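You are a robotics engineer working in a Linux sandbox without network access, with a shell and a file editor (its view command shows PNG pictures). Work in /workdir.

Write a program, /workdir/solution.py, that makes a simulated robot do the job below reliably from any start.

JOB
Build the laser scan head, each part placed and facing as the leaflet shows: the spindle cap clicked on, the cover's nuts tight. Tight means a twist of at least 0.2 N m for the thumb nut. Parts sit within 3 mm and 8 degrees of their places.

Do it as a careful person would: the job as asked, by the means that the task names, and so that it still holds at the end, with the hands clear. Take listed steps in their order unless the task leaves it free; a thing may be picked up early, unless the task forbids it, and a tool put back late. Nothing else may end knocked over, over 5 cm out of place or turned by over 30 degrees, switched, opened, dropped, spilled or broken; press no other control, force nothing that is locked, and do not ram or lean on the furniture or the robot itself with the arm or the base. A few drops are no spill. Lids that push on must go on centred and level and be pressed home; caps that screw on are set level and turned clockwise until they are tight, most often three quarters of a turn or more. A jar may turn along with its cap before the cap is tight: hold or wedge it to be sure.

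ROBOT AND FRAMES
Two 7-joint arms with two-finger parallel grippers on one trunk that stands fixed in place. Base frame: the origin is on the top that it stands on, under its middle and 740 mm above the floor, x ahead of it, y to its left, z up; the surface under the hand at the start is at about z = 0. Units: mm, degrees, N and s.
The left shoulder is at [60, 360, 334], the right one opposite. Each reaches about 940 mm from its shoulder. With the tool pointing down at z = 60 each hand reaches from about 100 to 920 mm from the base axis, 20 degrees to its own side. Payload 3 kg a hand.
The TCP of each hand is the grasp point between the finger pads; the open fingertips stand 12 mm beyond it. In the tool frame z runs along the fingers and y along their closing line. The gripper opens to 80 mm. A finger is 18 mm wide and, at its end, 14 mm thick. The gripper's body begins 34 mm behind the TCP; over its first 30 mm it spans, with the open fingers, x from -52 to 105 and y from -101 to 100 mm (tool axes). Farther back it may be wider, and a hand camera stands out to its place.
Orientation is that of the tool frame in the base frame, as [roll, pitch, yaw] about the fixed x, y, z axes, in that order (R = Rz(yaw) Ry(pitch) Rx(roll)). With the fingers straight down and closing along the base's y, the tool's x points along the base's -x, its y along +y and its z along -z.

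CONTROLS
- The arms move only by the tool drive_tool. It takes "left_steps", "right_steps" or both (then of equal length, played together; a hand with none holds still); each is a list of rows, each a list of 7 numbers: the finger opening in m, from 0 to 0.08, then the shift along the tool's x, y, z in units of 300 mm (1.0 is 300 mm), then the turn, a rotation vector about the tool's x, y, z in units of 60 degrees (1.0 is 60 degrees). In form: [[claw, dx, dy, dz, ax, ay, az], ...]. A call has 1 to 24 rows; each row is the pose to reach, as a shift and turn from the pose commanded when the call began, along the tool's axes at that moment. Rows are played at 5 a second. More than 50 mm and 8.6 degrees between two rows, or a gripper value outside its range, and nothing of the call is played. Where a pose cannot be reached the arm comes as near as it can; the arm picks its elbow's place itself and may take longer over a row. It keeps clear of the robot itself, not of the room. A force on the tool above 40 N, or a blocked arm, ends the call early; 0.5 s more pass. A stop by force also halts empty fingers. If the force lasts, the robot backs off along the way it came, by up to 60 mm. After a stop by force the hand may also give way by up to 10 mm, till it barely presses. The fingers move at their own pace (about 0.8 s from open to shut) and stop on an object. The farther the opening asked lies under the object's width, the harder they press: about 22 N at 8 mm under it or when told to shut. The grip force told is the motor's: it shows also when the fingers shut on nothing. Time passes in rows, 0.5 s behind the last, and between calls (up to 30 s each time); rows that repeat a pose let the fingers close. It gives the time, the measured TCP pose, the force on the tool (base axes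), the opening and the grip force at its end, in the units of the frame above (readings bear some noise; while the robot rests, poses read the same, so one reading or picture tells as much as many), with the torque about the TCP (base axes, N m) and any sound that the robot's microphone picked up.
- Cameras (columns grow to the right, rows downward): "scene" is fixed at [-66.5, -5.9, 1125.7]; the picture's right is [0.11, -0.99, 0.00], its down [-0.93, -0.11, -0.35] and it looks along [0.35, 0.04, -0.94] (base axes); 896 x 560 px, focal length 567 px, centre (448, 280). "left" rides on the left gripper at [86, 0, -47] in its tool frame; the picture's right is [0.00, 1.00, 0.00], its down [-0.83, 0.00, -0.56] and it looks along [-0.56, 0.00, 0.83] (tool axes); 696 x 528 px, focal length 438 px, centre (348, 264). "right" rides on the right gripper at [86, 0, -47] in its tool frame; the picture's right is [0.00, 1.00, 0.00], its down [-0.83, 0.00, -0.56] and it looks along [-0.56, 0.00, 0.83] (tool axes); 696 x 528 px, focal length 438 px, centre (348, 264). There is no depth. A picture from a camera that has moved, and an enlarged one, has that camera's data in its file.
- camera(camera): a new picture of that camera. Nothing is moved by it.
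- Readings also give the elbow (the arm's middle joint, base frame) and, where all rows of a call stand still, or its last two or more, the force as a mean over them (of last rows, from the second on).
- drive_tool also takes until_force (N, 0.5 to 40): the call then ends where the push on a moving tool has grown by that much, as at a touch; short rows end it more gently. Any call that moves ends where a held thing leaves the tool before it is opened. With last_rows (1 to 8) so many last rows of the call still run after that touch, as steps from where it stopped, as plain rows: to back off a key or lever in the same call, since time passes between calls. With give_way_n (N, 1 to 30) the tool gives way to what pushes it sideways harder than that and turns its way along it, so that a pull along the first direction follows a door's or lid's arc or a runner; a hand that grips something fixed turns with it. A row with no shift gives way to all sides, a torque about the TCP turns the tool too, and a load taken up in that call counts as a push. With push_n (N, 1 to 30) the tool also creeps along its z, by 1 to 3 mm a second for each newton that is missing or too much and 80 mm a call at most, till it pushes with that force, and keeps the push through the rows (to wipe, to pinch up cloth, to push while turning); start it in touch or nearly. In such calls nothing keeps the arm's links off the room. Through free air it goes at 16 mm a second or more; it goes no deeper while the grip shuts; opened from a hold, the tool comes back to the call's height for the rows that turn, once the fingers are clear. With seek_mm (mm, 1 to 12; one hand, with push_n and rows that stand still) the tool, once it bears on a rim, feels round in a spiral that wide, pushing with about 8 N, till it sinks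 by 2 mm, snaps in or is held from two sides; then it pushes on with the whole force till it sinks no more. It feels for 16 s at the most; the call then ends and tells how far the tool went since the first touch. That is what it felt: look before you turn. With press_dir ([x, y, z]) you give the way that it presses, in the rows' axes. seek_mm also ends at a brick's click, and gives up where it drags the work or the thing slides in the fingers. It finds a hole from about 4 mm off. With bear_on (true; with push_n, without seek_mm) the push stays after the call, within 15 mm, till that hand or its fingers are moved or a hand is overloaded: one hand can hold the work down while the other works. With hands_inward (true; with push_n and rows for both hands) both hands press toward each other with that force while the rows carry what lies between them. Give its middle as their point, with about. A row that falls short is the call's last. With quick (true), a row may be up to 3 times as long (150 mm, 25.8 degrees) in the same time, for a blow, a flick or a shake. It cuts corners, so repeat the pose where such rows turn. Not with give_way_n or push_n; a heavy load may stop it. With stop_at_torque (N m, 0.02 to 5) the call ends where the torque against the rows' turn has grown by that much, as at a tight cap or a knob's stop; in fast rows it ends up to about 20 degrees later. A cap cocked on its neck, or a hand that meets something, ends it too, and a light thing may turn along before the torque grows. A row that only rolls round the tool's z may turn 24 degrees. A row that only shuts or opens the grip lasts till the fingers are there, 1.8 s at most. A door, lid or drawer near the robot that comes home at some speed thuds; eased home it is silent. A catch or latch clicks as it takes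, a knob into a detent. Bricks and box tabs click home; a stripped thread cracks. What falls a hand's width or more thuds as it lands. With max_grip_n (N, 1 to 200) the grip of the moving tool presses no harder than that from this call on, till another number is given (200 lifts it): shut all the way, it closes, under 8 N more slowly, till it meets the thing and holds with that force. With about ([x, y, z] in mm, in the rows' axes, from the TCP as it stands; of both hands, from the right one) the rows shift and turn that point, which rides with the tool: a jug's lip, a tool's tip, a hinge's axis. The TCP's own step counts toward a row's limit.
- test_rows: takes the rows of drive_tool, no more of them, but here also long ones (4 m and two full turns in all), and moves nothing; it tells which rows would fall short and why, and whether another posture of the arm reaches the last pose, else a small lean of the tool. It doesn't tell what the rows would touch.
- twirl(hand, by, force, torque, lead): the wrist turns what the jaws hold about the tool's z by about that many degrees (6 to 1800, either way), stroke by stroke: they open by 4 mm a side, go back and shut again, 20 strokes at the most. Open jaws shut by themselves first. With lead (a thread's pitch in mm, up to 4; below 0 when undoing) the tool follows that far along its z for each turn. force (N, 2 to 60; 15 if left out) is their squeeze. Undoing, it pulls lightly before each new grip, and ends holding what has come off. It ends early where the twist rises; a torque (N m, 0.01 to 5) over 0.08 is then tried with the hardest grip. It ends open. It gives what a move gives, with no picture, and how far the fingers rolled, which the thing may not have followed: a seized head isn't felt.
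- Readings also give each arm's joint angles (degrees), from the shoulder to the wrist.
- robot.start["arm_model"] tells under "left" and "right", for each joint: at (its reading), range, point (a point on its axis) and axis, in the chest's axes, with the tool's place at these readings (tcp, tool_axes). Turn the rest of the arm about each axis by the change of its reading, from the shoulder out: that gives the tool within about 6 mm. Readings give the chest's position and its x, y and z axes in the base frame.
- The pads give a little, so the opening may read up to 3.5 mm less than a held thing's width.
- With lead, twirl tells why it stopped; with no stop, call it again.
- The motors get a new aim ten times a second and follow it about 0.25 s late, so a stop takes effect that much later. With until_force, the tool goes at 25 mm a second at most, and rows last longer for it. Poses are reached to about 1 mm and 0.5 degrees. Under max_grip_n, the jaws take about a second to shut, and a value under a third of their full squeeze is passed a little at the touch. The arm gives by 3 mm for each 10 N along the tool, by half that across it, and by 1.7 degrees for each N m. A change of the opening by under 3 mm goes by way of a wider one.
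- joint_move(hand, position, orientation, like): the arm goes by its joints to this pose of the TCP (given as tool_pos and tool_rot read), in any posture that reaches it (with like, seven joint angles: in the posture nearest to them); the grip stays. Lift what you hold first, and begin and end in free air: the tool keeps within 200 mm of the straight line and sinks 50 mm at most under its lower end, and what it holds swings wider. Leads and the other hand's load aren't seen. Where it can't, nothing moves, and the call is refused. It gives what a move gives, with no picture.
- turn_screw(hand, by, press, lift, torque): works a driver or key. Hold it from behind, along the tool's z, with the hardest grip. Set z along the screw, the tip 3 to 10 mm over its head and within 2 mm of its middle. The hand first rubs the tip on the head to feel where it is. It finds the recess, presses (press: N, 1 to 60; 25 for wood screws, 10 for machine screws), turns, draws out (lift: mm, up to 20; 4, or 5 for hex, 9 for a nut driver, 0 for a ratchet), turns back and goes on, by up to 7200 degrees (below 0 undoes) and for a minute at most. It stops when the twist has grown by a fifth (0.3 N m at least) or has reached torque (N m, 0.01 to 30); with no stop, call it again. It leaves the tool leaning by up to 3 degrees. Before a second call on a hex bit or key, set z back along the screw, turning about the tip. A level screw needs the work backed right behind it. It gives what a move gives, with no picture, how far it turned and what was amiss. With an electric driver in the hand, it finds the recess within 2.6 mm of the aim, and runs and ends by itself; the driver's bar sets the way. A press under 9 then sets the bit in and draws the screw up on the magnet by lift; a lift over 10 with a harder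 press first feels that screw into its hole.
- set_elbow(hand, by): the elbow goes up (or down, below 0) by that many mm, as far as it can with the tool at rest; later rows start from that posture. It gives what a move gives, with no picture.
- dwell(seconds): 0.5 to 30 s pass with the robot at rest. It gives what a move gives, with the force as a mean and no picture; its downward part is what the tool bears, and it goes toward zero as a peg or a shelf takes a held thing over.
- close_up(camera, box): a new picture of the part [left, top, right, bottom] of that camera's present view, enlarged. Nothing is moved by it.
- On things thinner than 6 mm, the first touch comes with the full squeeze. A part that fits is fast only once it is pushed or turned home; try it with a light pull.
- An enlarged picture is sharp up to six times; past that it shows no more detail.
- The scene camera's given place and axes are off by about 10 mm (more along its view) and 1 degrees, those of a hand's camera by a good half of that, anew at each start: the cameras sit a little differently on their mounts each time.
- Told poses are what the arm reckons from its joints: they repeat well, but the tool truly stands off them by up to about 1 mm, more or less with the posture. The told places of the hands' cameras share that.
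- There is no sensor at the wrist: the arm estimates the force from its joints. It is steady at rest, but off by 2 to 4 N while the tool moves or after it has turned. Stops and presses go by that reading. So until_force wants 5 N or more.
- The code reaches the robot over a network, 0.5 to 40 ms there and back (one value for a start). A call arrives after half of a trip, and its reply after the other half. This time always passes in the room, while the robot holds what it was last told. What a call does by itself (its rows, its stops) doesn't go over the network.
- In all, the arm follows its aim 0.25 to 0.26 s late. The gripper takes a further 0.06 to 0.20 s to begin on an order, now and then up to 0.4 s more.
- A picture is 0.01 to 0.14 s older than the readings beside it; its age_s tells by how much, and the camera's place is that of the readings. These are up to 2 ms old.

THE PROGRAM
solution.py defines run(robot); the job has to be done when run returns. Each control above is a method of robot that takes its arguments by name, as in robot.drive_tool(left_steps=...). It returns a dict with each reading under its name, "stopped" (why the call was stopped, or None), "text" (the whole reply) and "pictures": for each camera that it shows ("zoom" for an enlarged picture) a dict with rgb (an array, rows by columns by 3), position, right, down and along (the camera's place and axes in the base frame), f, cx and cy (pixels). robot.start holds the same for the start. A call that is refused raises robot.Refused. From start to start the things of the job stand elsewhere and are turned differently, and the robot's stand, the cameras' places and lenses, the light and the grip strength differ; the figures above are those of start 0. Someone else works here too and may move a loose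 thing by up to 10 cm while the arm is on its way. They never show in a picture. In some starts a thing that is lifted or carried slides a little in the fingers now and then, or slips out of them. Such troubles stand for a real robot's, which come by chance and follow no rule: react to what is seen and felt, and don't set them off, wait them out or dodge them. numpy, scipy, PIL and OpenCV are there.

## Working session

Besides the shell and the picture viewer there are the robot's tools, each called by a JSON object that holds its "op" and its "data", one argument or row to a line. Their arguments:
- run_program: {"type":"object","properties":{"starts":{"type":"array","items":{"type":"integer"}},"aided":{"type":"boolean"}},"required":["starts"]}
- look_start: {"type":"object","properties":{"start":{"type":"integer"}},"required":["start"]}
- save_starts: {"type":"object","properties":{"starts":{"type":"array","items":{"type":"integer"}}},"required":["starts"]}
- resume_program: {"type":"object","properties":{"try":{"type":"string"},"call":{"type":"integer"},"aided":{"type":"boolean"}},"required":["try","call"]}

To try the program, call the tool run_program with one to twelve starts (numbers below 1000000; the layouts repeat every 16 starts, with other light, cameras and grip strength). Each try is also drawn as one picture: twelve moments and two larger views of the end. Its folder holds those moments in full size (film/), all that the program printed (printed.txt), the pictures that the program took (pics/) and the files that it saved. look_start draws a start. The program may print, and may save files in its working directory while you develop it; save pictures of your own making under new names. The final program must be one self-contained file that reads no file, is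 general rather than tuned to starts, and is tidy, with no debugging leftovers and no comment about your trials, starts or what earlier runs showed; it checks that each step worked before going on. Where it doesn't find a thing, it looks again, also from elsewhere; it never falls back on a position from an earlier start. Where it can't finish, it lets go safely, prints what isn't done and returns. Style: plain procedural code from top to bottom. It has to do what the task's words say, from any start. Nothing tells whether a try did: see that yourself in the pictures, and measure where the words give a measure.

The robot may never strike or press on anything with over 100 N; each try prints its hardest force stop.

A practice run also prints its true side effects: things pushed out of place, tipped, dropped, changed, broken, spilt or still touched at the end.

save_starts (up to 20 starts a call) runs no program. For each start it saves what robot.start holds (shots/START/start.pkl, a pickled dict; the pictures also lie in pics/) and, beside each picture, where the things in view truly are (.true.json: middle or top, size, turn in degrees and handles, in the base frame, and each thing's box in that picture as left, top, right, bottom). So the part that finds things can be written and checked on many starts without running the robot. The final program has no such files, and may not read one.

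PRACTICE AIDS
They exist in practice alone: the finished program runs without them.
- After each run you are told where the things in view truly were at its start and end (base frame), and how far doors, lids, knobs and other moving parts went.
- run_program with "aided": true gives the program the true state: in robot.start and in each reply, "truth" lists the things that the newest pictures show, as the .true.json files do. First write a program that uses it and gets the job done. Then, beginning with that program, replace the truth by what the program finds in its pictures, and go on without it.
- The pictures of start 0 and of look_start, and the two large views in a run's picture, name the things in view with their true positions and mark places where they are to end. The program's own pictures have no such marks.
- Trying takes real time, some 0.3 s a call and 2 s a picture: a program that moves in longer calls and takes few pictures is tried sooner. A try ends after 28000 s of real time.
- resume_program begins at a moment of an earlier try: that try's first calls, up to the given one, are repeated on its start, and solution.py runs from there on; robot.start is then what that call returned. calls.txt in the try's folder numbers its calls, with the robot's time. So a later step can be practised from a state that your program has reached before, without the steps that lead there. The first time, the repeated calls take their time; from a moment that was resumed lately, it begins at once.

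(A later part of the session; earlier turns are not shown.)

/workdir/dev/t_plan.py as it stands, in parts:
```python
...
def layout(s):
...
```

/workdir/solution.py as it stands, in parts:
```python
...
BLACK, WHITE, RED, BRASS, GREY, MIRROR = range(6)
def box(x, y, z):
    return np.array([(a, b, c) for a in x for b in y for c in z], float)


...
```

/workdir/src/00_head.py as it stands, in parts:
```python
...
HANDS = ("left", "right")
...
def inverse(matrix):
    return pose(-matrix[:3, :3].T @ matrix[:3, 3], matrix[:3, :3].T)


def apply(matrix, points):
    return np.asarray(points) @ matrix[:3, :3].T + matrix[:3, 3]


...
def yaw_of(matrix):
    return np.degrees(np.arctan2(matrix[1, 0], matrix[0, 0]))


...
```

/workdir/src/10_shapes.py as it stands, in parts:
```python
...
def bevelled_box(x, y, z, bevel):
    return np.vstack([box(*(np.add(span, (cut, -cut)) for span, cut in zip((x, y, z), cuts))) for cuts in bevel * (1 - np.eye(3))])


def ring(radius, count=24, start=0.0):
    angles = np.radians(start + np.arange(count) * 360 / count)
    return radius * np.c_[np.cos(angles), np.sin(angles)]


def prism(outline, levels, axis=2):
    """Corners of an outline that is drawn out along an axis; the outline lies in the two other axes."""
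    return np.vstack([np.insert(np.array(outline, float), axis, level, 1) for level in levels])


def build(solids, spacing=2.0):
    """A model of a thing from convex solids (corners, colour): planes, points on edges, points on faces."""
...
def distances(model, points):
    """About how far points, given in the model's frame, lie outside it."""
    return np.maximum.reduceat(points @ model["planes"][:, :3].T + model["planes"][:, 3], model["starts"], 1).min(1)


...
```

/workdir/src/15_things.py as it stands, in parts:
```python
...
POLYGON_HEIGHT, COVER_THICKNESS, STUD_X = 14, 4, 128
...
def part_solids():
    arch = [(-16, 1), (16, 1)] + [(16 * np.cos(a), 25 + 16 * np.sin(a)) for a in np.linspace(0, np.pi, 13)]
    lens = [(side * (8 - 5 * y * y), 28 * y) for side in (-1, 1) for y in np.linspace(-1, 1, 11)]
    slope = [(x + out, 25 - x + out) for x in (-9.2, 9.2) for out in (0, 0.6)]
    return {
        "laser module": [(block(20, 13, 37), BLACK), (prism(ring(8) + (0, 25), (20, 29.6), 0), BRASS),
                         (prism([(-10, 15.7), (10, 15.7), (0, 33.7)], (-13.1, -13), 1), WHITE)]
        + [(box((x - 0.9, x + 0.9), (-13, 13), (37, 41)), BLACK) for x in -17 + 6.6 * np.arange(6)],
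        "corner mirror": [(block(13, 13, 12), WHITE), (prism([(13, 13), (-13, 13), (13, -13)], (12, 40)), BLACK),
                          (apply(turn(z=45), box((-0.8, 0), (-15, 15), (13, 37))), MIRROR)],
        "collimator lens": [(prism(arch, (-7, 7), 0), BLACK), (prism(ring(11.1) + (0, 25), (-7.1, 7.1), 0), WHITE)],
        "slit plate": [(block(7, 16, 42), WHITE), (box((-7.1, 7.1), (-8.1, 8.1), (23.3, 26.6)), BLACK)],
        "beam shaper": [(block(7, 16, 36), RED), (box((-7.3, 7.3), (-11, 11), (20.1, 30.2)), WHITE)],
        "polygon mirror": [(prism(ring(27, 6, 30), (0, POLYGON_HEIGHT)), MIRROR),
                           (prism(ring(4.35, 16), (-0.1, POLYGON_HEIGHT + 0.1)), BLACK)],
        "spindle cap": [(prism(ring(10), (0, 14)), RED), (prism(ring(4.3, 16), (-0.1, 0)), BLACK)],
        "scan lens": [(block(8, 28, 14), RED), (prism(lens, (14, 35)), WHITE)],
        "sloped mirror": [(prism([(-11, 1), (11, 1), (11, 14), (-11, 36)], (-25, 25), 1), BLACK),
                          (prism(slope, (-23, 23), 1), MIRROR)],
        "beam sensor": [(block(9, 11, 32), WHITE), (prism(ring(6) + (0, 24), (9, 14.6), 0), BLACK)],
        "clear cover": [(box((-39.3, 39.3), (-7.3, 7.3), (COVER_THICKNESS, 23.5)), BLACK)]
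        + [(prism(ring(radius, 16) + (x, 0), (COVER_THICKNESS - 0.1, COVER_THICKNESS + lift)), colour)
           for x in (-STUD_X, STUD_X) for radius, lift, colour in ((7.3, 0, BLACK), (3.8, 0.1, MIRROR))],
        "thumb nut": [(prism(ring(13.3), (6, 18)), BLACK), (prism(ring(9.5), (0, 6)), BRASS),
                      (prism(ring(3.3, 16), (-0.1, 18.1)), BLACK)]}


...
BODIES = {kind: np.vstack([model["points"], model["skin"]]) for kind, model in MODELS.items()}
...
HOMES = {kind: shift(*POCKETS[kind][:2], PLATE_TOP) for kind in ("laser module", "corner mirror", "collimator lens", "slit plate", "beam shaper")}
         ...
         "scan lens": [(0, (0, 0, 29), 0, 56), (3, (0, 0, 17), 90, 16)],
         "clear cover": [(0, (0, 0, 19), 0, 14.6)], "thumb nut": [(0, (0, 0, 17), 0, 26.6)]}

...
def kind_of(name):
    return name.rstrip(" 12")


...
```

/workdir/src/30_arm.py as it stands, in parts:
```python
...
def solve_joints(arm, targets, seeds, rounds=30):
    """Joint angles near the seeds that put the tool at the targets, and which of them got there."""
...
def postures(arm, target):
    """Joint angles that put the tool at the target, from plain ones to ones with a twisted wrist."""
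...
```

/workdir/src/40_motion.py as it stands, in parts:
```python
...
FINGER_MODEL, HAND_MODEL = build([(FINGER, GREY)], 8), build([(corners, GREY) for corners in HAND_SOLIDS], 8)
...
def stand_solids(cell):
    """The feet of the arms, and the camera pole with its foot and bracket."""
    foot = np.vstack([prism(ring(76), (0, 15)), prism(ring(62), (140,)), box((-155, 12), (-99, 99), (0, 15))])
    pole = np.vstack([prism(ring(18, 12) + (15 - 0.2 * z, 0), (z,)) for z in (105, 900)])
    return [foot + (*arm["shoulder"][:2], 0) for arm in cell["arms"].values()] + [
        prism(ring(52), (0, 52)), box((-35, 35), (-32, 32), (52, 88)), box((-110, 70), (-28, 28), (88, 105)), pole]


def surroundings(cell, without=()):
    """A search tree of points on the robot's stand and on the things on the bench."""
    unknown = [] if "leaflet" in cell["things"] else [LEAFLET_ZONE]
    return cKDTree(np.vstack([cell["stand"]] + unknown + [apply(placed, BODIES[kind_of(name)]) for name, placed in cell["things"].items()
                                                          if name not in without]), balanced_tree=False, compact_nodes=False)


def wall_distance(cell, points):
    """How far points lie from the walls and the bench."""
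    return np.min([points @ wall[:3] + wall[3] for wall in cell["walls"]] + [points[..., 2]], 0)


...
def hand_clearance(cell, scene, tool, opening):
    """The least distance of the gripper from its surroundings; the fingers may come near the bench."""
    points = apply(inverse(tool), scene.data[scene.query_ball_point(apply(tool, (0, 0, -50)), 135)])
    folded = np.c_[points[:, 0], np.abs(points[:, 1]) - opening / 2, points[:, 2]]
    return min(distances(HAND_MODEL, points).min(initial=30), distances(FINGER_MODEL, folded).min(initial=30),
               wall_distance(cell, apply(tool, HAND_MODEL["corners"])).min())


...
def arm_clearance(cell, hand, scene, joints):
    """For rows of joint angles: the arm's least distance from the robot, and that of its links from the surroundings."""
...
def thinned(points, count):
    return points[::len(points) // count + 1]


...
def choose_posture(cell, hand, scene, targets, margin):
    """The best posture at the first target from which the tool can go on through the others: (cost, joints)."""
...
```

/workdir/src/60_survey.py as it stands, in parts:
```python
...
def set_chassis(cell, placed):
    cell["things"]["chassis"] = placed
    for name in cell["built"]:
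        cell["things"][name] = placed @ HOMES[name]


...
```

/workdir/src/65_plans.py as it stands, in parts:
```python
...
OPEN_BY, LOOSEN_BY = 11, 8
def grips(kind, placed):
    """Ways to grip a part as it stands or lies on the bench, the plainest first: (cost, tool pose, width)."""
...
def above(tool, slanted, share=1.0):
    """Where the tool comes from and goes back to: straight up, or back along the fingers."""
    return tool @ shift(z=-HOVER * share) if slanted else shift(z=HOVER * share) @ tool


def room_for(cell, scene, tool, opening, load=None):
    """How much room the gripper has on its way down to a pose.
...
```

```bash
cd /workdir && cat src/70_handling.py src/90_run.py dev/notes.py dev/wrap.py dev/lib.py dev/t_plan.py dev/x1.py dev/topmap.py; ls runs
```

```text
# ---------------------------------------------------------------- picking parts up and seating them

IN_HAND = (3, 0.4, 2.5, 0.7, 5, 1.2)
CLOSING_IN = (3, 2, 1.5, 1, 0.7, 0.5)


def can_glide(cell, hand, target):
    return "short" not in call(cell, "test_rows", **{hand + "_steps": rows_to(cell, hand, target, 30)})["text"]


def find_again(cell, view, name, expected):
    """Looks for a standing part round the pose where it was last seen. Returns its pose or None."""
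    kind = kind_of(name)
    (score, placed), = search([view], [(MODELS[kind], standing(kind, 200 / MODELS[kind]["radius"]))], (*expected[:2, 3], 15), 20, 1.2)
    if placed is None:
        return None
    placed, quality = fit(MODELS[kind], [view], placed, ON_BENCH, CLOSING_IN, screens(cell, name))
    note("find again", name, round(score), round(quality, 2), against(cell, name, placed))  # DEV
    if kind in ("spindle cap", "thumb nut"):
        placed = pose(placed[:3, 3], expected[:3, :3])
    return nearest_like(kind, level(placed), expected) if score > 250 and quality > 0.35 else None


def pick(cell, plan):
    """Takes a part off the bench as planned. Tells whether the hand has it."""
    name, hand, grip, width, things = plan["name"], plan["hand"], plan["grip"], plan["width"], cell["things"]
    planned = things[name] @ grip
    park(cell, other(hand))
    set_fingers(cell, hand, width + OPEN_BY)
    if not (travel(cell, hand, plan["posture"], above(planned, True)) and can_glide(cell, hand, planned)):
        note("REFUSED pick", cell["readings"]["stopped"])  # DEV
        cell["refused"].append((hand, planned))
        return False
    for share in (0.4, 0):
        placed = find_again(cell, take_view(cell, hand), name, things[name])
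        if placed is None:
            del things[name]
        else:
            things[name] = placed
        if placed is None or max(gap(placed @ grip, planned)) > 8:
            glide(cell, hand, above(planned, True))
            return False
        stopped = glide(cell, hand, above(placed @ grip, True, share), 15, **({} if share else {"until_force": 12}))["stopped"]
    note("at grip", stopped, "tool off", np.array(gap(tool_pose(cell, hand), placed @ grip)))  # DEV
    if stopped:
        glide(cell, hand, above(planned, True))
        return False
    set_fingers(cell, hand, 0)
    tool = tool_pose(cell, hand)
    cell["held"][hand] = (name, inverse(tool) @ things.pop(name))
    note("shut", grip_width(cell, hand), "of", width, cell["readings"][hand + "_gripper_force"])  # DEV
    glide(cell, hand, above(tool, True))
    note("lifted", grip_width(cell, hand), cell["readings"][hand + "_wrist_force"], cell["readings"]["stopped"])  # DEV
    return abs(grip_width(cell, hand) - width + 1) < 3.5


def follow_chassis(cell, view):
    """Measures the chassis anew in a close view. Tells whether it was found."""
    known = cell["things"]["chassis"]
    placed, quality = fit(MODELS["chassis"], [view], level(known, known[2, 3]), (2, 2, 0.7, 0.1, 0.1, 0.7), CLOSING_IN, screens(cell, "chassis"))
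    note("chassis", round(quality, 2), (inverse(known) @ placed)[:3, 3], turn_vector(inverse(known) @ placed))  # DEV
    if quality > 0.5:
        set_chassis(cell, placed)
    return quality > 0.5


def measure_hold(cell, view):
    """Measures how the part sits in the fingers. Tells whether it was found there."""
    name, hold = cell["held"][view["hand"]]
    placed, quality = fit(MODELS[kind_of(name)], [view], view["tool"] @ hold, IN_HAND, CLOSING_IN + (0.4,), pivot=view["tool"])
    change = inverse(view["tool"]) @ placed @ inverse(hold)  # DEV
    note("hold", round(quality, 2), change[:3, 3], turn_vector(change), against(cell, name, placed))  # DEV
    if quality > 0.35:
        cell["held"][view["hand"]] = (name, inverse(view["tool"]) @ placed)
    return quality > 0.35


def carry(cell, hand, goals):
    """Carries the held part to above the easiest of these poses. Returns that pose or None."""
    name, hold = cell["held"][hand]
    scene, opening = surroundings(cell), grip_width(cell, hand) + LOOSEN_BY
    stances = [(*stance(cell, hand, scene, goal @ inverse(hold), opening), goal) for goal in goals]
    for cost, posture, goal in sorted(stances, key=lambda r: r[0])[:3]:
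        if np.isfinite(cost):
            if travel(cell, hand, posture, above(goal @ inverse(hold), False)) and can_glide(cell, hand, goal @ inverse(hold)):
                return goal
            note("REFUSED carry", cell["readings"]["stopped"])  # DEV
            cell["refused"].append((hand, goal @ inverse(hold)))
    return None


def let_go(cell, hand, placed):
    name, _ = cell["held"][hand]
    set_fingers(cell, hand, grip_width(cell, hand) + LOOSEN_BY + 1)
    cell["held"][hand], cell["things"][name] = None, placed
    glide(cell, hand, above(tool_pose(cell, hand), False))


def stand_aside(cell, hand, goal):
    """Stands the held part on the bench."""
    goal = carry(cell, hand, [goal])
    if goal is None:
        return False
    measure_hold(cell, take_view(cell, hand))
    tool = goal @ inverse(cell["held"][hand][1])
    glide(cell, hand, shift(z=8) @ tool)
    reply = glide(cell, hand, shift(z=-1) @ tool, 4, until_force=8)
    note("stood", reply["stopped"], tool_pose(cell, hand)[:3, 3] - tool[:3, 3], reply[hand + "_wrist_force"])  # DEV
    let_go(cell, hand, goal)
    return True


def seat(cell, hand):
    """Carries the held part to its place on the chassis and sets it in."""
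    name, things = cell["held"][hand][0], cell["things"]
    kind = kind_of(name)
    goal = carry(cell, hand, like_poses(kind, things["chassis"] @ HOMES[name]))
    if goal is None:
        return False
    home = inverse(things["chassis"]) @ goal

    def tool_at(height):
        return shift(z=height) @ things["chassis"] @ home @ inverse(cell["held"][hand][1])

    entry = {"polygon mirror": SPINDLE_TOP, "spindle cap": SPINDLE_TOP, "clear cover": STUD_TOP, "thumb nut": STUD_TOP}.get(kind, RIM_TOP) - home[2, 3]
    for height in (entry + 8, entry + 3):
        view = take_view(cell, hand)
        measure_hold(cell, view)
        follow_chassis(cell, view)
        glide(cell, hand, tool_at(height))
        note("above", tool_pose(cell, hand)[:3, 3] - tool_at(height)[:3, 3], np.array(gap(tool_pose(cell, hand), tool_at(height))), cell["readings"][hand + "_wrist_force"])  # DEV
    reply = glide(cell, hand, tool_at(-1), 3, until_force=10)
    note("down", reply["stopped"], tool_pose(cell, hand)[:3, 3] - tool_at(0)[:3, 3], reply[hand + "_wrist_force"], reply.get("heard"))  # DEV
    if kind in ("thumb nut"):
        checkpoint(cell)  # DEV
        return False
    let_go(cell, hand, things["chassis"] @ home)
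    cell["built"].append(name)
    view = take_view(cell, hand)
    follow_chassis(cell, view)
    placed, quality = fit(MODELS[kind], [view], things[name], (1.5, 1.5, 2, 2, 2, 3), CLOSING_IN, screens(cell, name))
    note("seated", round(quality, 2), (inverse(things[name]) @ placed)[:3, 3], turn_vector(inverse(things[name]) @ placed), against(cell, name))  # DEV
    return True


def install(cell, name):
    for _ in range(5):
        checkpoint(cell)  # DEV
        if name not in cell["things"]:
            take_stock(cell)
            continue
        plan = next_move(cell, name)
        note("PLAN", name, plan and (plan["name"], plan["hand"], round(plan["cost"], 1), plan["width"], round(tilt_of(plan["grip"])), plan["posture"].round(), "aside" in plan))  # DEV
        if plan and pick(cell, plan):
            if "aside" not in plan:
                return seat(cell, plan["hand"])
            stand_aside(cell, plan["hand"], plan["goal"])
    return False

# ---------------------------------------------------------------- the job

def set_up(robot):
    """All that the program knows. Until the room has been seen, it is taken to be as tight as it could be."""
    start = robot.start
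    cell = {"robot": robot, "readings": start, "things": {}, "built": [], "rounds": 0,
            "arms": {hand: read_arm(start, hand) for hand in HANDS}, "held": dict.fromkeys(HANDS),
            "opening": dict.fromkeys(HANDS, 80.0), "mounts": {hand: np.eye(4) for hand in HANDS},
            "offsets": {hand: camera_offset(start, hand) for hand in HANDS},
            "picture size": {hand: start["pictures"][hand]["rgb"].shape[:2] for hand in HANDS},
            "walls": [np.array([0, 1, 0, 490.0]), np.array([-1, 0, 0, 750.0])], "refused": []}
    stand = build([(corners, GREY) for corners in stand_solids(cell)], 4.0)
    cell["stand"] = np.vstack([stand["points"], stand["skin"]])
    return cell


def raise_hands(cell):
    for hand in HANDS:
        glide(cell, hand, shift(z=400 - tool_pose(cell, hand)[2, 3]) @ tool_pose(cell, hand), 40)


def run(robot):
    cell = set_up(robot)
    raise_hands(cell)
    if get_bearings(cell):
        for name in HOMES:
            if not install(cell, name):
                print("Not done:", name)
                break

# ---- development helpers (not part of the final program)
np.set_printoptions(precision=2, suppress=True, linewidth=200)
NOTES = open('notes.txt', 'w') if __name__ != '__main__' else __import__('sys').stdout
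LOG = []
def note(*a): print(f'[{BASE + len(LOG) - 1}]', *a, file=NOTES, flush=True)
def true_pose(name, near):
    kind = kind_of(name)
    for n, a, r in reversed(LOG):
        if isinstance(r, str): continue
        c = [t for t in r.get('truth') or [] if t['name'].replace('scan head ', '') == kind]
        if c and (kind != 'thumb nut' or min(np.linalg.norm(np.array(t['centre'][:2]) - near[:2, 3]) for t in c) < 25):
            t = min(c, key=lambda t: np.linalg.norm(np.array(t['centre'][:2]) - near[:2, 3]))
            return shift(t['centre'][0], t['centre'][1], t['foot_top_z'][0]) @ turn(z=t['yaw']) @ shift(-{'laser module': 4.8, 'beam sensor': 2.8}.get(kind, 0)), t['tilt']
def against(cell, name, placed=None):
    P = cell['things'][name] if placed is None else placed
    Q = true_pose(name, P)
    if Q is None: return f'at {P[:3, 3]} yaw {yaw_of(P):.1f} tilt {tilt_of(P):.1f}'
    sym = 360 / SYMMETRY.get(kind_of(name), 1)
    return f'off truth {P[:3, 3] - Q[0][:3, 3]} yaw {(yaw_of(P) - yaw_of(Q[0]) + sym / 2) % sym - sym / 2:.1f} tilt {tilt_of(P):.1f}/{Q[1]}'
BASE = 0
def checkpoint(cell):
    import pickle
    keep = {k: v for k, v in cell.items() if k not in ('robot', 'readings')}
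    keep['readings'] = {k: v for k, v in cell['readings'].items() if k not in ('pictures', 'truth')}
    pickle.dump(keep, open(f'ck_{BASE + len(LOG) - 1}.pkl', 'wb'))
def restore(robot, path):
    import pickle
    global BASE
    BASE = int(path.split('ck_')[1][:-4])
    cell = pickle.load(open(path, 'rb')); cell['robot'] = robot
    return cell

# ---- development wrapper (not part of the final program)
_plain_run = run
def run(robot):
    import pickle, traceback, time
    log = []
    def pack(r):
        r = dict(r)
        r['pictures'] = {k: dict(p, rgb=cv2.imencode('.png', p['rgb'], [cv2.IMWRITE_PNG_COMPRESSION, 1])[1]) for k, p in r.get('pictures', {}).items()}
        return r
    class Proxy:
        Refused = robot.Refused
        start = robot.start
        def __getattr__(self, name):
            def control(**args):
                try:
                    r = getattr(robot, name)(**args)
                except robot.Refused as e:
                    log.append((name, args, str(e))); raise
                log.append((name, args, pack(r)))
                return r
            return control
    log.append(('start', {}, pack(robot.start)))
    globals()['LOG'] = log
    try:
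        _plain_run(Proxy())
    except Exception:
        traceback.print_exc(file=__import__('sys').stdout)
    print('cpu', round(time.process_time()), 'calls', len(log))
    pickle.dump(log, open('log.pkl', 'wb'))
import pickle,sys,glob,time,json,os
sys.path.insert(0,'/workdir')
for f in sorted(glob.glob('/workdir/src/*.py')): exec(compile(open(f).read(),f,'exec'))
exec(open('/workdir/dev/notes.py').read())
from tools_montage import montage
np.set_printoptions(precision=2,suppress=True,linewidth=170)
def load_log(path):
    log=pickle.load(open(path if path.endswith('.pkl') else f'/workdir/runs/{path}/log.pkl','rb'))
    return log
def unpack(r):
    if isinstance(r,str): return r
    r=dict(r); r['pictures']={k:dict(p,rgb=cv2.imdecode(p['rgb'],cv2.IMREAD_UNCHANGED)) for k,p in r['pictures'].items()}
    return r
class Refused(Exception): pass
class Replay:
    Refused=Refused
    def __init__(s,log): s.log=log; s.k=1; s.start=unpack(log[0][2])
    def __getattr__(s,name):
        def control(**a):
            n,_,r=s.log[s.k]
            if n!=name: raise SystemExit(f'replay diverged at call {s.k}: {name} vs logged {n}')
            s.k+=1
            if isinstance(r,str): raise Refused(r)
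            return unpack(r)
        return control
def bare_cell(robot): return set_up(robot)
def log_views(log):
    """all views of a log: (call number, view)"""
    robot=Replay(log); cell=bare_cell(robot); out=[]
    while robot.k<len(log):
        n,a,r=log[robot.k]; k=robot.k
        if n=='close_up' and a['box'][:2]==[0,0] and all(l[0]=='close_up' for l in log[k:k+4]): v=take_sharp_view(cell,a['camera'])
        elif n=='camera' and a['camera']!='scene': v=take_view(cell,a['camera'])
        else:
            robot.k+=1
            if not isinstance(r,str) and 'left_tool_pos' in r: cell['readings']=r
            continue
        v['call']=k; out.append(v)
    return cell,out
OFF={'laser module':4.8,'beam sensor':2.8}
def truth_of(log):
    T={}
    for n,a,r in log:
        if isinstance(r,str): continue
        for t in r.get('truth') or []:
            kind=t['name'].replace('scan head ','')
            P=shift(t['centre'][0],t['centre'][1],0)@turn(z=t['yaw'])@shift(-OFF.get(kind,0))
            T[(kind,round(t['centre'][0]),round(t['centre'][1])) if kind=='thumb nut' else (kind,)]=(kind,P)
    return list(T.values())
def u8(im): return np.clip(im+.5,0,255).astype(np.uint8)
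def overlay(view,items,crop=None,scale=1,colour=(0,255,255),im=None):
    im=u8(view['image']) if im is None else im
    if scale!=1: im=cv2.resize(im,None,fx=scale,fy=scale,interpolation=cv2.INTER_CUBIC)
    allp=[]
    for model,P in items:
        s,px,n=edge_points(view,model,P); px=(px+.5)*scale-.5; allp.append(px)
        for p,k in zip(px,n):
            t=np.array([k[1],-k[0]])*1.2
            cv2.line(im,tuple(((p-t)*16).astype(int)),tuple(((p+t)*16).astype(int)),colour,1,cv2.LINE_AA,4)
    if crop and allp and len(allp[0]):
        a=allp[0]; lo=np.maximum(a.min(0)-crop,0).astype(int); hi=(a.max(0)+crop).astype(int); im=im[lo[1]:hi[1],lo[0]:hi[0]]
    return im
def six(x): return shift(*x[:3])@turn(*x[3:6])
SURVEYS=[0,1,2,3,4,5,7,9,11,12,13,14]
def survey(s):
    log=load_log(f'009_start{s}'); cell,V=log_views(log); T=truth_of(log)
    cell['mounts']=pickle.load(open('/workdir/dev/survey_mounts.pkl','rb'))[s]
    for v in V: v['camera']=v['told']@cell['mounts'][v['hand']]
    return cell,V,T
def views_of(run,ck,base=None):
    """views of a (resumed) log with the calibration of a checkpoint"""
    log=load_log(run); cell=restore(None,f'/workdir/runs/{ck}.pkl'); robot=Replay(log); cell['robot']=robot; out={}
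    cell['readings']=log[0][2]; base=first_call(run) if base is None else base
    while robot.k<len(log):
        n,a,r=log[robot.k]; k=robot.k
        if n=='close_up' and a['box'][:2]==[0,0] and all(l[0]=='close_up' for l in log[k:k+4]): v=take_sharp_view(cell,a['camera'])
        elif n=='camera' and a['camera']!='scene': v=take_view(cell,a['camera'])
        else:
            robot.k+=1
            if not isinstance(r,str) and 'left_tool_pos' in r: cell['readings']=r
            continue
        v['truth']=r.get('truth'); out[k+base]=v
    return cell,out
def first_call(run):
    return int(open(f'/workdir/runs/{run}/calls.txt').read().split('\n')[-2].split()[0])-len(load_log(run))+1
exec(open('/workdir/dev/lib.py').read())
def layout(s):
    log=load_log(f'009_start{s}'); robot=Replay(log); cell=set_up(robot); T=truth_of(log); n=0
    for k,P in T:
        if k=='thumb nut': n+=1; k+=f' {n}'
        cell['things'][k]=P
    P=cell['things']['leaflet']
    wall={0:585,5:540,9:535,12:590}.get(s,635)
    cell['walls']=[np.array([0,1,0,wall-8.]),np.array([-1,0,0,P[0,3]+95])]
    cell['readings']=dict(cell['readings'],**{h+'_joint angles':PARKED for h in HANDS})
    return cell
def desc(cell,p):
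    return f'{p["name"]} {cell["things"][p["name"]][:2,3].round()} {p["hand"]} c={p["cost"]:.1f} w={p["width"]} lean={180-tilt_of(p["grip"]):.0f} j5={p["posture"][4]:.0f}'+(f' ASIDE {p["goal"][:2,3]}' if 'aside' in p else '')
def dry(cell,thr=5):
    out=[]
    for name in HOMES:
        for k in range(4):
            p=next_move(cell,name)
            if p is None: out.append(f'{name} NONE {cell["things"][name][:2,3]}'); break
            if p['cost']>thr or 'aside' in p: out.append(desc(cell,p))
            if 'aside' not in p: break
            cell['things'][p['name']]=p['goal']
        cell['built'].append(name); set_chassis(cell,cell['things']['chassis'])
    return out
if __name__=='__main__':
  for s in map(int,sys.argv[1:]):
    cell=layout(s); t0=time.time(); out=dry(cell)
    print(s,f't={time.time()-t0:.0f}','; '.join(out),flush=True)

def run(robot):
    import re, pickle
    cell=restore(robot,'/workdir/runs/013_start7/ck_57.pkl')
    cell['readings']=robot.start; out=[]
    def test(h,A,B,op):
        T=tool_pose(cell,h); rows=[]
        for P in (A,B):
            m=inverse(T)@P; rows.append([op/1000,*(m[:3,3]/300).tolist(),*(turn_vector(m)/60).tolist()])
        t=call(cell,'test_rows',**{h+'_steps':rows})['text']
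        out.append((h,A,B,op,t))
        m=re.search(r'row (\d): (.*?); short by ([\d.]+) mm and ([\d.]+)',t)
        return f'{m[1]}{m[2][-8:]} {float(m[3]):.0f}/{float(m[4]):.0f}' if m else t[:10]
    park(cell,'right')
    for yaw in (0,90,180):
        note('yaw',yaw,reach(cell,'left',downward((260,0,230),yaw)))
        for y in (-36,0,36):
            note(' y',y,[test('left',downward((260,y,z),yaw),downward((0,y,z),yaw),30) for z in (-60,-20,15,45,83,120,170,260)])
    park(cell,'left')
    for yaw in (-30,60):
        note('base yaw',yaw,reach(cell,'right',downward((330,200,230),yaw)))
        note([test('right',downward((60+300*.866,360-150,z),yaw),downward((60,360,z),yaw),30) for z in (-60,15,45,120,170)])
    pickle.dump(out,open('tests.pkl','wb'))
exec(open('/workdir/dev/t_plan.py').read().split("if __name__")[0])
def topmap(cell,title='',s=0.55):
    W,H=int(1300*s),int(860*s); im=np.full((H,W,3),255,np.uint8)
    def px(p): return np.c_[(650-p[:,1])*s,(790-p[:,0])*s]
    def poly(c,col): cv2.polylines(im,[cv2.convexHull((px(c)*16).astype(np.int32))],True,col,1,cv2.LINE_AA,4)
    for c in stand_solids(cell): poly(c,(120,120,120))
    poly(box((-105,91),(-28,28),(0,)),(120,120,120))
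    for n,P in cell['things'].items():
        k=kind_of(n)
        for c in MODELS[k]['solids']: poly(apply(P,c),(0,0,0))
        if k=='clear cover': poly(apply(P,BODIES[k]),(0,0,255))
        q=px(P[None,:3,3])[0].astype(int); cv2.putText(im,''.join(w[:3] for w in n.split()),(q[0]+8,q[1]-8),0,.33,(200,0,0),1,cv2.LINE_AA)
    y=int((650+cell['walls'][0][3])*s); im[:,y]=0
    cv2.putText(im,title,(5,20),0,.7,(0,0,0),2)
    return im
if __name__=='__main__':
    from PIL import Image
    ims=[topmap(layout(s),str(s)) for s in map(int,sys.argv[1:])]
    Image.fromarray(np.vstack([np.hstack(ims[k:k+2]) for k in range(0,len(ims),2)])).save('/workdir/view/top.png')
002_start1
003_start2
004_start4
005_start8
006_start7
007_start1
008_start8
009_start0
009_start1
009_start11
009_start12
009_start13
009_start14
009_start2
009_start3
009_start4
009_start5
009_start7
009_start9
010_start5
011_start5
012_start5
013_start7
014_start7
015_start7
016_start7
017_start7
```

```bash
cd /workdir && python dev/topmap.py 0 2 7 5 9 12 && ls runs/014_start7 | head -50; tail -40 runs/014_start7/notes.txt
```

```text
calls.txt
ck_216.pkl
ck_238.pkl
ck_257.pkl
ck_276.pkl
ck_295.pkl
ck_313.pkl
film
film.png
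log.pkl
notes.txt
pics
printed.txt
solution.py
[264] at grip None tool off [1.05 0.34]
[265] shut 55.5 of 56 44.9
[266] lifted 55.5 [-0.3, 0.7, -3.4] None
[269] hold 0.7 [ 0.97  0.47 -0.7 ] [-0.3  -0.03 -0.03] off truth [-0.45 -0.04  0.9 ] yaw 0.1 tilt 0.7/1
[269] chassis 0.86 [-0.24 -0.15 -0.3 ] [-0.09  0.06 -0.02]
[270] above [ 0.05 -0.73 -0.62] [0.96 0.44] [-0.9, 0.1, -1.3]
[271] hold 0.84 [-0.08  0.19 -0.21] [0.22 0.05 0.15] off truth [-0.19 -0.06  0.5 ] yaw 0.4 tilt 0.5/1
[271] chassis 0.92 [ 0.29 -0.19  0.67] [ 0.03 -0.07  0.03]
[272] above [-0.18  0.04  0.22] [0.29 0.1 ] [-0.4, 0.7, -0.2]
[273] down None [ 0.22 -0.36  0.12] [-1.2, 0.5, -0.6] None
[276] chassis 0.86 [ 0.06 -0.56 -0.47] [-0.11  0.1  -0.04]
[276] seated 0.93 [ 0.08 -0.47  0.38] [-0.13 -0.12 -0.08] off truth [-0.91  0.05  0.16] yaw 0.2 tilt 0.1/0
[276] PLAN clear cover ('clear cover', 'left', np.float64(0.5), 14.6, 180, array([73., 61., -0., 56., -0., 63., 22.]), False)
[280] find again clear cover 1672 0.77 off truth [-0.28 -0.15 -0.01] yaw 0.3 tilt 0.0/0
[282] find again clear cover 1425 0.75 off truth [ 0.76 -2.4   0.01] yaw 0.3 tilt 0.1/0
[283] at grip None tool off [0.49 0.22]
[284] shut 15.8 of 14.6 45.1
[285] lifted 16.3 [3.7, 5.3, -8.7] None
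[288] hold 0.49 [-0.61  0.21  0.53] [0.35 1.56 0.41] off truth [-0.98  0.17 59.87] yaw -0.4 tilt 1.8/24
[288] chassis 0.8 [ 0.35  0.41 -0.35] [ 0.04 -0.05  0.03]
[289] above [ 7.1  -0.58  3.73] [8.04 0.44] [23.2, 5.4, 8.3]
[290] hold 0.68 [1.02 0.03 1.63] [ -0.43 -11.46   0.31] off truth [ 2.16  0.52 33.43] yaw -0.4 tilt 11.2/13
[290] chassis 0.79 [-3.46  0.39 -0.4 ] [ 0.18 -0.05  0.23]
[291] above [-1.64  1.02 -3.41] [3.92 1.41] [14.5, 4.0, -2.4]
[292] down stopped in row 4 (left hand): the force on the tool changed by as much as was asked; the commanded pose now lies on the row's line, as far along as the tool got [-0.34  0.72  2.89] [-0.5, -0.6, -2.2] None
[295] chassis 0.34 [0.46 1.15 0.41] [-0.19  0.04  1.02]
[295] seated 0.47 [1.57 0.65 4.32] [ 0.17 -0.96  0.9 ] off truth [-0.19  0.13 19.37] yaw -0.5 tilt 0.1/7
[295] PLAN thumb nut 1 ('thumb nut 1', 'right', np.float64(1.5), 26.6, 180, array([ -2.,   7.,  -0., 150.,   0.,  23.,  41.]), False)
[301] find again thumb nut 1 1003 0.68 off truth [-0.44 -0.02  0.01] yaw -11.3 tilt 0.0/0
[303] find again thumb nut 1 1048 0.63 off truth [-0.41  0.12  0.02] yaw -8.7 tilt 0.0/0
[304] at grip None tool off [0.48 0.36]
[305] shut 24.4 of 26.6 44.8
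[306] lifted 24.4 [1.7, 0.0, -0.4] None
[309] hold 0.74 [0.05 0.19 2.96] [-0.02 -0.24  0.28] off truth [-0.04 -0.26 -0.36] yaw -4.9 tilt 0.3/0
[309] chassis 0.16 [ 1.91 -0.09  0.2 ] [-0.13  0.06  0.7 ]
[310] above [ 0.6  -0.42 -0.08] [0.74 0.06] [1.0, -0.9, 0.8]
[311] hold 0.69 [ 0.29  0.13 -0.17] [-0.03  0.04  0.34] off truth [-0.33 -0.5   0.61] yaw -4.8 tilt 0.2/0
[311] chassis 0.18 [0.62 0.62 0.56] [-0.11  0.05  0.47]
[312] above [0.1  0.26 3.49] [3.5  0.39] [-0.4, -2.0, 10.5]
[313] down stopped in row 4 (right hand): the force on the tool changed by as much as was asked; the commanded pose now lies on the row's line, as far along as the tool got [ 0.5   0.76 12.39] [0.2, -0.4, 4.6] None
```

View /workdir/view/top.png

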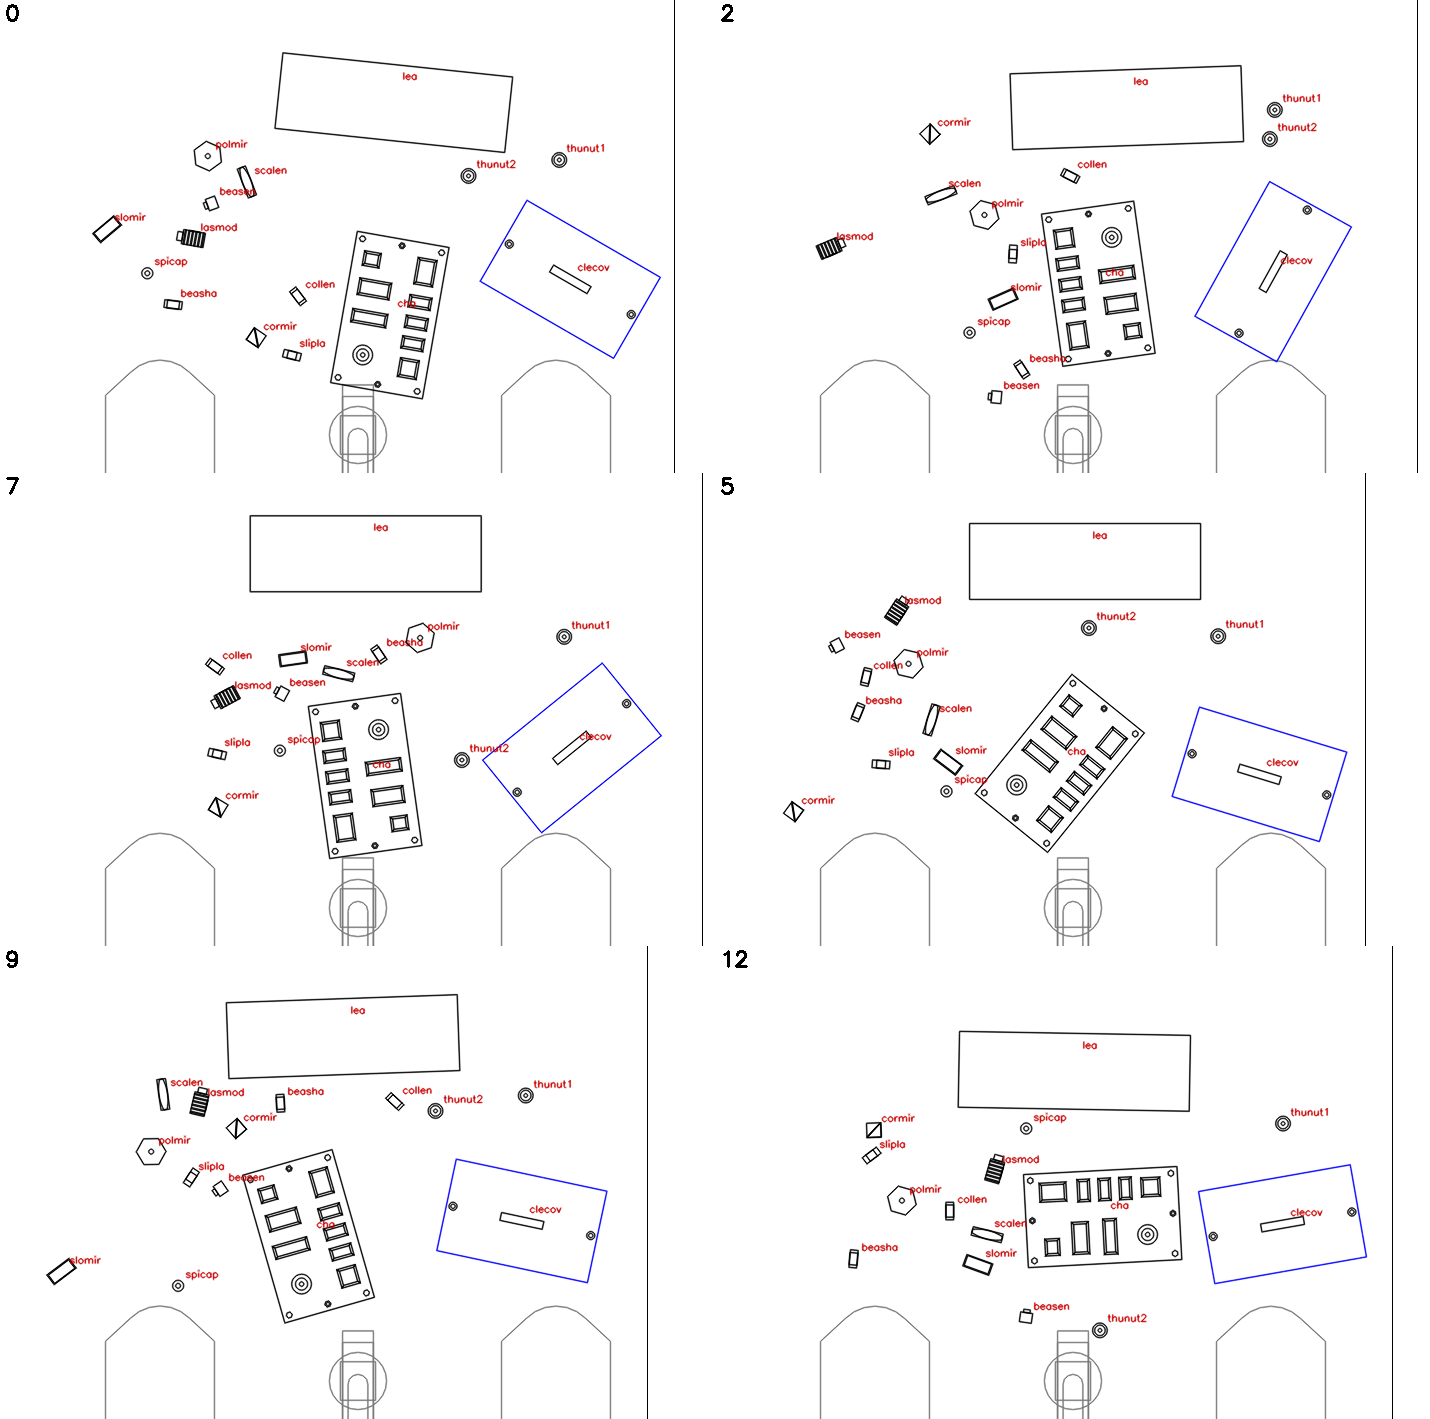

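```bash
cd /workdir && python - <<'E'
import re
def sub(f,a,b):
    s=open(f).read(); assert s.count(a)==1,(f,a,s.count(a)); open(f,'w').write(s.replace(a,b))
sub('src/15_things.py','[(box((-39.3, 39.3), (-7.3, 7.3), (COVER_THICKNESS, 23.5)), BLACK)]','[(bevelled_box((-40, 40), (-8, 8), (COVER_THICKNESS, 24), 2.7), SMOOTH_BLACK)]')
sub('src/15_things.py','"clear cover": [(0, (0, 0, 19), 0, 14.6)]','"clear cover": [(0, (0, 0, 18), 0, 16)]')
sub('src/90_run.py','''    stand = build([(corners, GREY) for corners in stand_solids(cell)], 4.0)''','''    collars = [prism(ring(101) + arm["shoulder"][:2], (32, 150)) for arm in cell["arms"].values()]
    stand = build([(corners, GREY) for corners in stand_solids(cell) + collars], 4.0)''')
E
python dev/t_plan.py 0 1 2 3 4 5 7 9 11 12 13 14
```

```text
0 t=14 corner mirror [177. 185.] right c=0.4 w=26 lean=0 j5=-3 ASIDE [380. 100.]; slit plate [145. 120.] right c=6.5 w=32 lean=15 j5=25; beam shaper [237. 336.] right c=8.0 w=32 lean=15 j5=-2
1 t=15 laser module [379. 428.] left c=5.6 w=26 lean=0 j5=-28; corner mirror [478. 217.] left c=0.5 w=26 lean=0 j5=-0 ASIDE [520. 360.]; slit plate [481. 152.] right c=1.4 w=14 lean=0 j5=-0 ASIDE [320. 180.]; spindle cap [106.  94.] right c=5.9 w=20 lean=0 j5=-29; beam sensor [137. 254.] right c=7.7 w=22 lean=30 j5=-11 ASIDE [360. 200.]; sloped mirror [100.  25.] right c=7.8 w=50 lean=30 j5=5 ASIDE [360. 200.]
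2 t=17 laser module [339. 443.] left c=6.5 w=26 lean=15 j5=-38; beam shaper [119.  93.] right c=4.5 w=14 lean=15 j5=13 ASIDE [ 420. -220.]; beam sensor [ 69. 139.] right c=2.7 w=22 lean=0 j5=-41 ASIDE [ 420. -220.]; thumb nut 1 [ 591. -367.] right c=5.4 w=26.6 lean=15 j5=9 ASIDE [ 380. -240.]; thumb nut 2 [ 538. -358.] right c=3.1 w=26.6 lean=15 j5=18 ASIDE [ 380. -240.]
3 t=11 corner mirror [188.  77.] right c=5.5 w=26 lean=0 j5=-25; slit plate [132. 221.] right c=4.1 w=14 lean=15 j5=17 ASIDE [480. 300.]; beam shaper [150.  -8.] left c=1.8 w=14 lean=0 j5=-0 ASIDE [440. 280.]; spindle cap [129.  85.] right c=6.5 w=20 lean=0 j5=-14; thumb nut 2 NONE [ 212. -263.]
4 t=8 slit plate [504. 174.] right c=1.4 w=14 lean=0 j5=-0 ASIDE [440. 160.]
5 t=10 corner mirror [175. 508.] left c=8.7 w=26 lean=42 j5=1; sloped mirror [265. 227.] right c=4.5 w=22 lean=0 j5=-0 ASIDE [440. 140.]; clear cover [ 243. -339.] right c=12.0 w=16 lean=50 j5=-28; thumb nut 2 [509. -29.] right c=2.9 w=26.6 lean=15 j5=7 ASIDE [440. 140.]
7 t=7 corner mirror [183. 254.] right c=3.2 w=26 lean=15 j5=8 ASIDE [340. 380.]
9 t=12 beam shaper [505. 141.] left c=1.5 w=14 lean=0 j5=-0 ASIDE [400. -60.]; spindle cap NONE [173. 327.]; sloped mirror [199. 539.] left c=8.5 w=50 lean=30 j5=-6; scan lens [521. 354.] left c=5.7 w=56 lean=15 j5=-23
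11 t=35 spindle cap [241. 430.] left c=7.3 w=20 lean=30 j5=0 ASIDE [220.  60.]; clear cover NONE [ 230. -416.]
12 t=14 beam shaper [222. 399.] right c=5.8 w=14 lean=15 j5=-38 ASIDE [480. 320.]; spindle cap [459.  85.] left c=7.4 w=20 lean=15 j5=-6; scan lens [266. 156.] right c=5.2 w=56 lean=15 j5=16; thumb nut 1 [ 468. -382.] right c=6.5 w=26.6 lean=0 j5=-0; thumb nut 2 [ 92. -49.] left c=7.3 w=26.6 lean=15 j5=27 ASIDE [300. 200.]
13 t=22 spindle cap [311. 368.] left c=7.8 w=20 lean=15 j5=-4; beam sensor [245. 224.] right c=0.4 w=22 lean=0 j5=0 ASIDE [400.   0.]; beam sensor [400.   0.] left c=7.1 w=23.6 lean=15 j5=25; clear cover [ 241. -461.] right c=22.0 w=16 lean=0 j5=122 ASIDE [300. 140.]
14 t=24 spindle cap [119. 189.] right c=3.2 w=20 lean=15 j5=13 ASIDE [420. 140.]; beam sensor [336. 395.] left c=5.3 w=22 lean=15 j5=23
```

```bash
cd /workdir && cat > dev/t_why.py <<'E'
exec(open('/workdir/dev/t_plan.py').read().split("if __name__")[0])
s=int(sys.argv[1]); name=sys.argv[2]
cell=layout(s)
for n in HOMES:
    if n==name: break
    cell['built'].append(n)
set_chassis(cell,cell['things']['chassis'])
kind=kind_of(name); placed=cell['things'][name]; scene=surroundings(cell,[name]); rows=[]
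for cost,tool,width in grips(kind,placed):
    grip=inverse(placed)@tool; load=apply(inverse(grip),thinned(BODIES[kind],150))
    r0=room_for(cell,scene,tool,width+OPEN_BY,np.zeros((1,3))); r=room_for(cell,scene,tool,width+OPEN_BY,load)
    if r0<0: continue
    out=[]
    for hand in HANDS:
        arm=cell['arms'][hand]; J=postures(arm,above(tool,True)); J2,ok=solve_joints(arm,tool,J) if len(J) else (J,np.zeros(0,bool))
        cl=np.minimum(arm_clearance(cell,hand,scene,J[ok]),arm_clearance(cell,hand,scene,J2[ok])).max() if ok.any() else np.nan
        out.append(f'{hand[0]} n={len(J)}/{ok.sum()} cl={cl:.0f} c={choose_posture(cell,hand,scene,[above(tool,True),tool],4)[0]:.1f}')
    print(f'w={width} yaw={yaw_of(tool):.0f} lean={np.degrees(np.arcsin(tool[2,0])):.0f} room={r0:.1f}/{r:.1f}',*out)
E
python dev/t_why.py 9 "spindle cap"; echo; python dev/t_why.py 11 "clear cover"; echo;  python dev/t_why.py 3 "thumb nut 2" | head -50
```

```text
w=16 yaw=-80 lean=-30 room=0.9/0.9 l n=0/0 cl=nan c=inf r n=15/15 cl=3 c=inf
w=16 yaw=100 lean=30 room=0.9/0.9 l n=0/0 cl=nan c=inf r n=18/18 cl=3 c=inf
w=16 yaw=100 lean=42 room=6.4/1.6 l n=0/0 cl=nan c=inf r n=18/18 cl=-50 c=inf
w=16 yaw=100 lean=50 room=5.7/1.1 l n=0/0 cl=nan c=inf r n=18/18 cl=-80 c=inf
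```

```bash
cd /workdir && cat > dev/t_why2.py <<'E'
exec(open('/workdir/dev/t_plan.py').read().split("if __name__")[0])
s=int(sys.argv[1]); name=sys.argv[2]
cell=layout(s)
for n in HOMES:
    if n==name: break
    cell['built'].append(n)
set_chassis(cell,cell['things']['chassis'])
kind=kind_of(name); placed=cell['things'][name]; scene=surroundings(cell,[name]); rows=[]
for cost,tool,width in grips(kind,placed):
    r=hand_clearance(cell,scene,tool,width+OPEN_BY)
    pts=apply(inverse(tool),scene.data); d=distances(HAND_MODEL,pts); 
    rows.append((r,f'w={width} yaw={yaw_of(tool):.0f} lean={np.degrees(np.arcsin(tool[2,0])):.0f} room={r:.1f} tool z {tool[2,3]:.1f} hand {d.min():.1f} at {pts[d.argmin()]} wall {wall_distance(cell, apply(tool, HAND_MODEL["corners"])).min():.1f}'))
for r in sorted(rows,key=lambda r:-r[0])[:8]: print(r[1])
E
python dev/t_why2.py 9 "spindle cap"; echo; python dev/t_why2.py 11 "clear cover"; echo;  python dev/t_why2.py 3 "thumb nut 2"; python dev/topmap.py 1 3 11 13 14 4
```

```text
w=20 yaw=165 lean=50 room=-4.7 tool z 17.3 hand -4.7 at [ 92.63   2.69 -56.29] wall 5.0
w=20 yaw=-15 lean=-30 room=-4.9 tool z 17.4 hand -4.9 at [-48.05  -2.69 -50.38] wall 12.5
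w=20 yaw=-37 lean=-30 room=-6.2 tool z 17.4 hand -6.2 at [-46.84   8.79 -51.4 ] wall 12.5
w=20 yaw=143 lean=50 room=-6.2 tool z 17.3 hand -6.2 at [ 91.44  -8.55 -57.24] wall 5.0
w=20 yaw=7 lean=-30 room=-6.9 tool z 17.4 hand -6.9 at [-46.08  -8.77 -51.52] wall 12.5
w=20 yaw=-172 lean=50 room=-7.1 tool z 17.3 hand -7.1 at [ 90.8    9.6  -58.01] wall 5.0
w=20 yaw=120 lean=50 room=-8.4 tool z 17.3 hand -8.4 at [ 88.61 -13.61 -60.62] wall 5.0
w=20 yaw=-150 lean=50 room=-8.5 tool z 17.3 hand -8.5 at [ 94.35  13.51 -66.49] wall 5.0

w=16 yaw=100 lean=42 room=6.4 tool z 18.0 hand 6.4 at [  21.57 -109.4   -28.5 ] wall 15.2
w=16 yaw=100 lean=50 room=5.7 tool z 18.0 hand 8.8 at [  25.33 -109.4   -25.22] wall 5.7
w=16 yaw=-80 lean=-30 room=0.9 tool z 18.0 hand 0.9 at [-21.46  99.83 -33.3 ] wall 13.1
w=16 yaw=100 lean=30 room=0.9 tool z 18.0 hand 0.9 at [ 21.46 -99.83 -33.3 ] wall 29.6
w=16 yaw=-80 lean=-15 room=-4.4 tool z 18.0 hand -4.4 at [-15.42  98.59 -45.69] wall 40.3
w=16 yaw=100 lean=15 room=-4.4 tool z 18.0 hand -4.4 at [ 15.42 -98.59 -45.69] wall 42.6
w=16 yaw=-80 lean=-42 room=-8.6 tool z 18.0 hand 6.4 at [-21.57 109.4  -28.5 ] wall -8.6
w=16 yaw=-80 lean=0 room=-11.8 tool z 18.0 hand -11.8 at [ -9.83  91.22 -57.01] wall 52.0

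w=26.6 yaw=62 lean=15 room=6.5 tool z 17.0 hand 6.5 at [ -34.02  -60.76 -105.67] wall 41.6
w=26.6 yaw=26 lean=15 room=5.2 tool z 17.0 hand 5.2 at [-58.18  13.46 -86.09] wall 41.6
w=26.6 yaw=26 lean=0 room=-0.3 tool z 17.0 hand -0.3 at [ 91.82 -19.71 -49.  ] wall 51.0
w=26.6 yaw=62 lean=0 room=-0.6 tool z 17.0 hand -0.6 at [ 92.93   8.99 -49.  ] wall 51.0
w=26.6 yaw=-118 lean=15 room=-3.9 tool z 17.0 hand -3.9 at [-49.12  -1.59 -63.89] wall 41.6
w=26.6 yaw=-154 lean=15 room=-4.5 tool z 17.0 hand -4.5 at [ 99.29 -15.87 -66.77] wall 41.6
w=26.6 yaw=26 lean=30 room=-5.8 tool z 17.4 hand -5.8 at [-46.74  10.47 -77.21] wall 29.0
w=26.6 yaw=-82 lean=15 room=-6.4 tool z 17.0 hand -6.4 at [ 14.71  95.96 -49.56] wall 41.6
```

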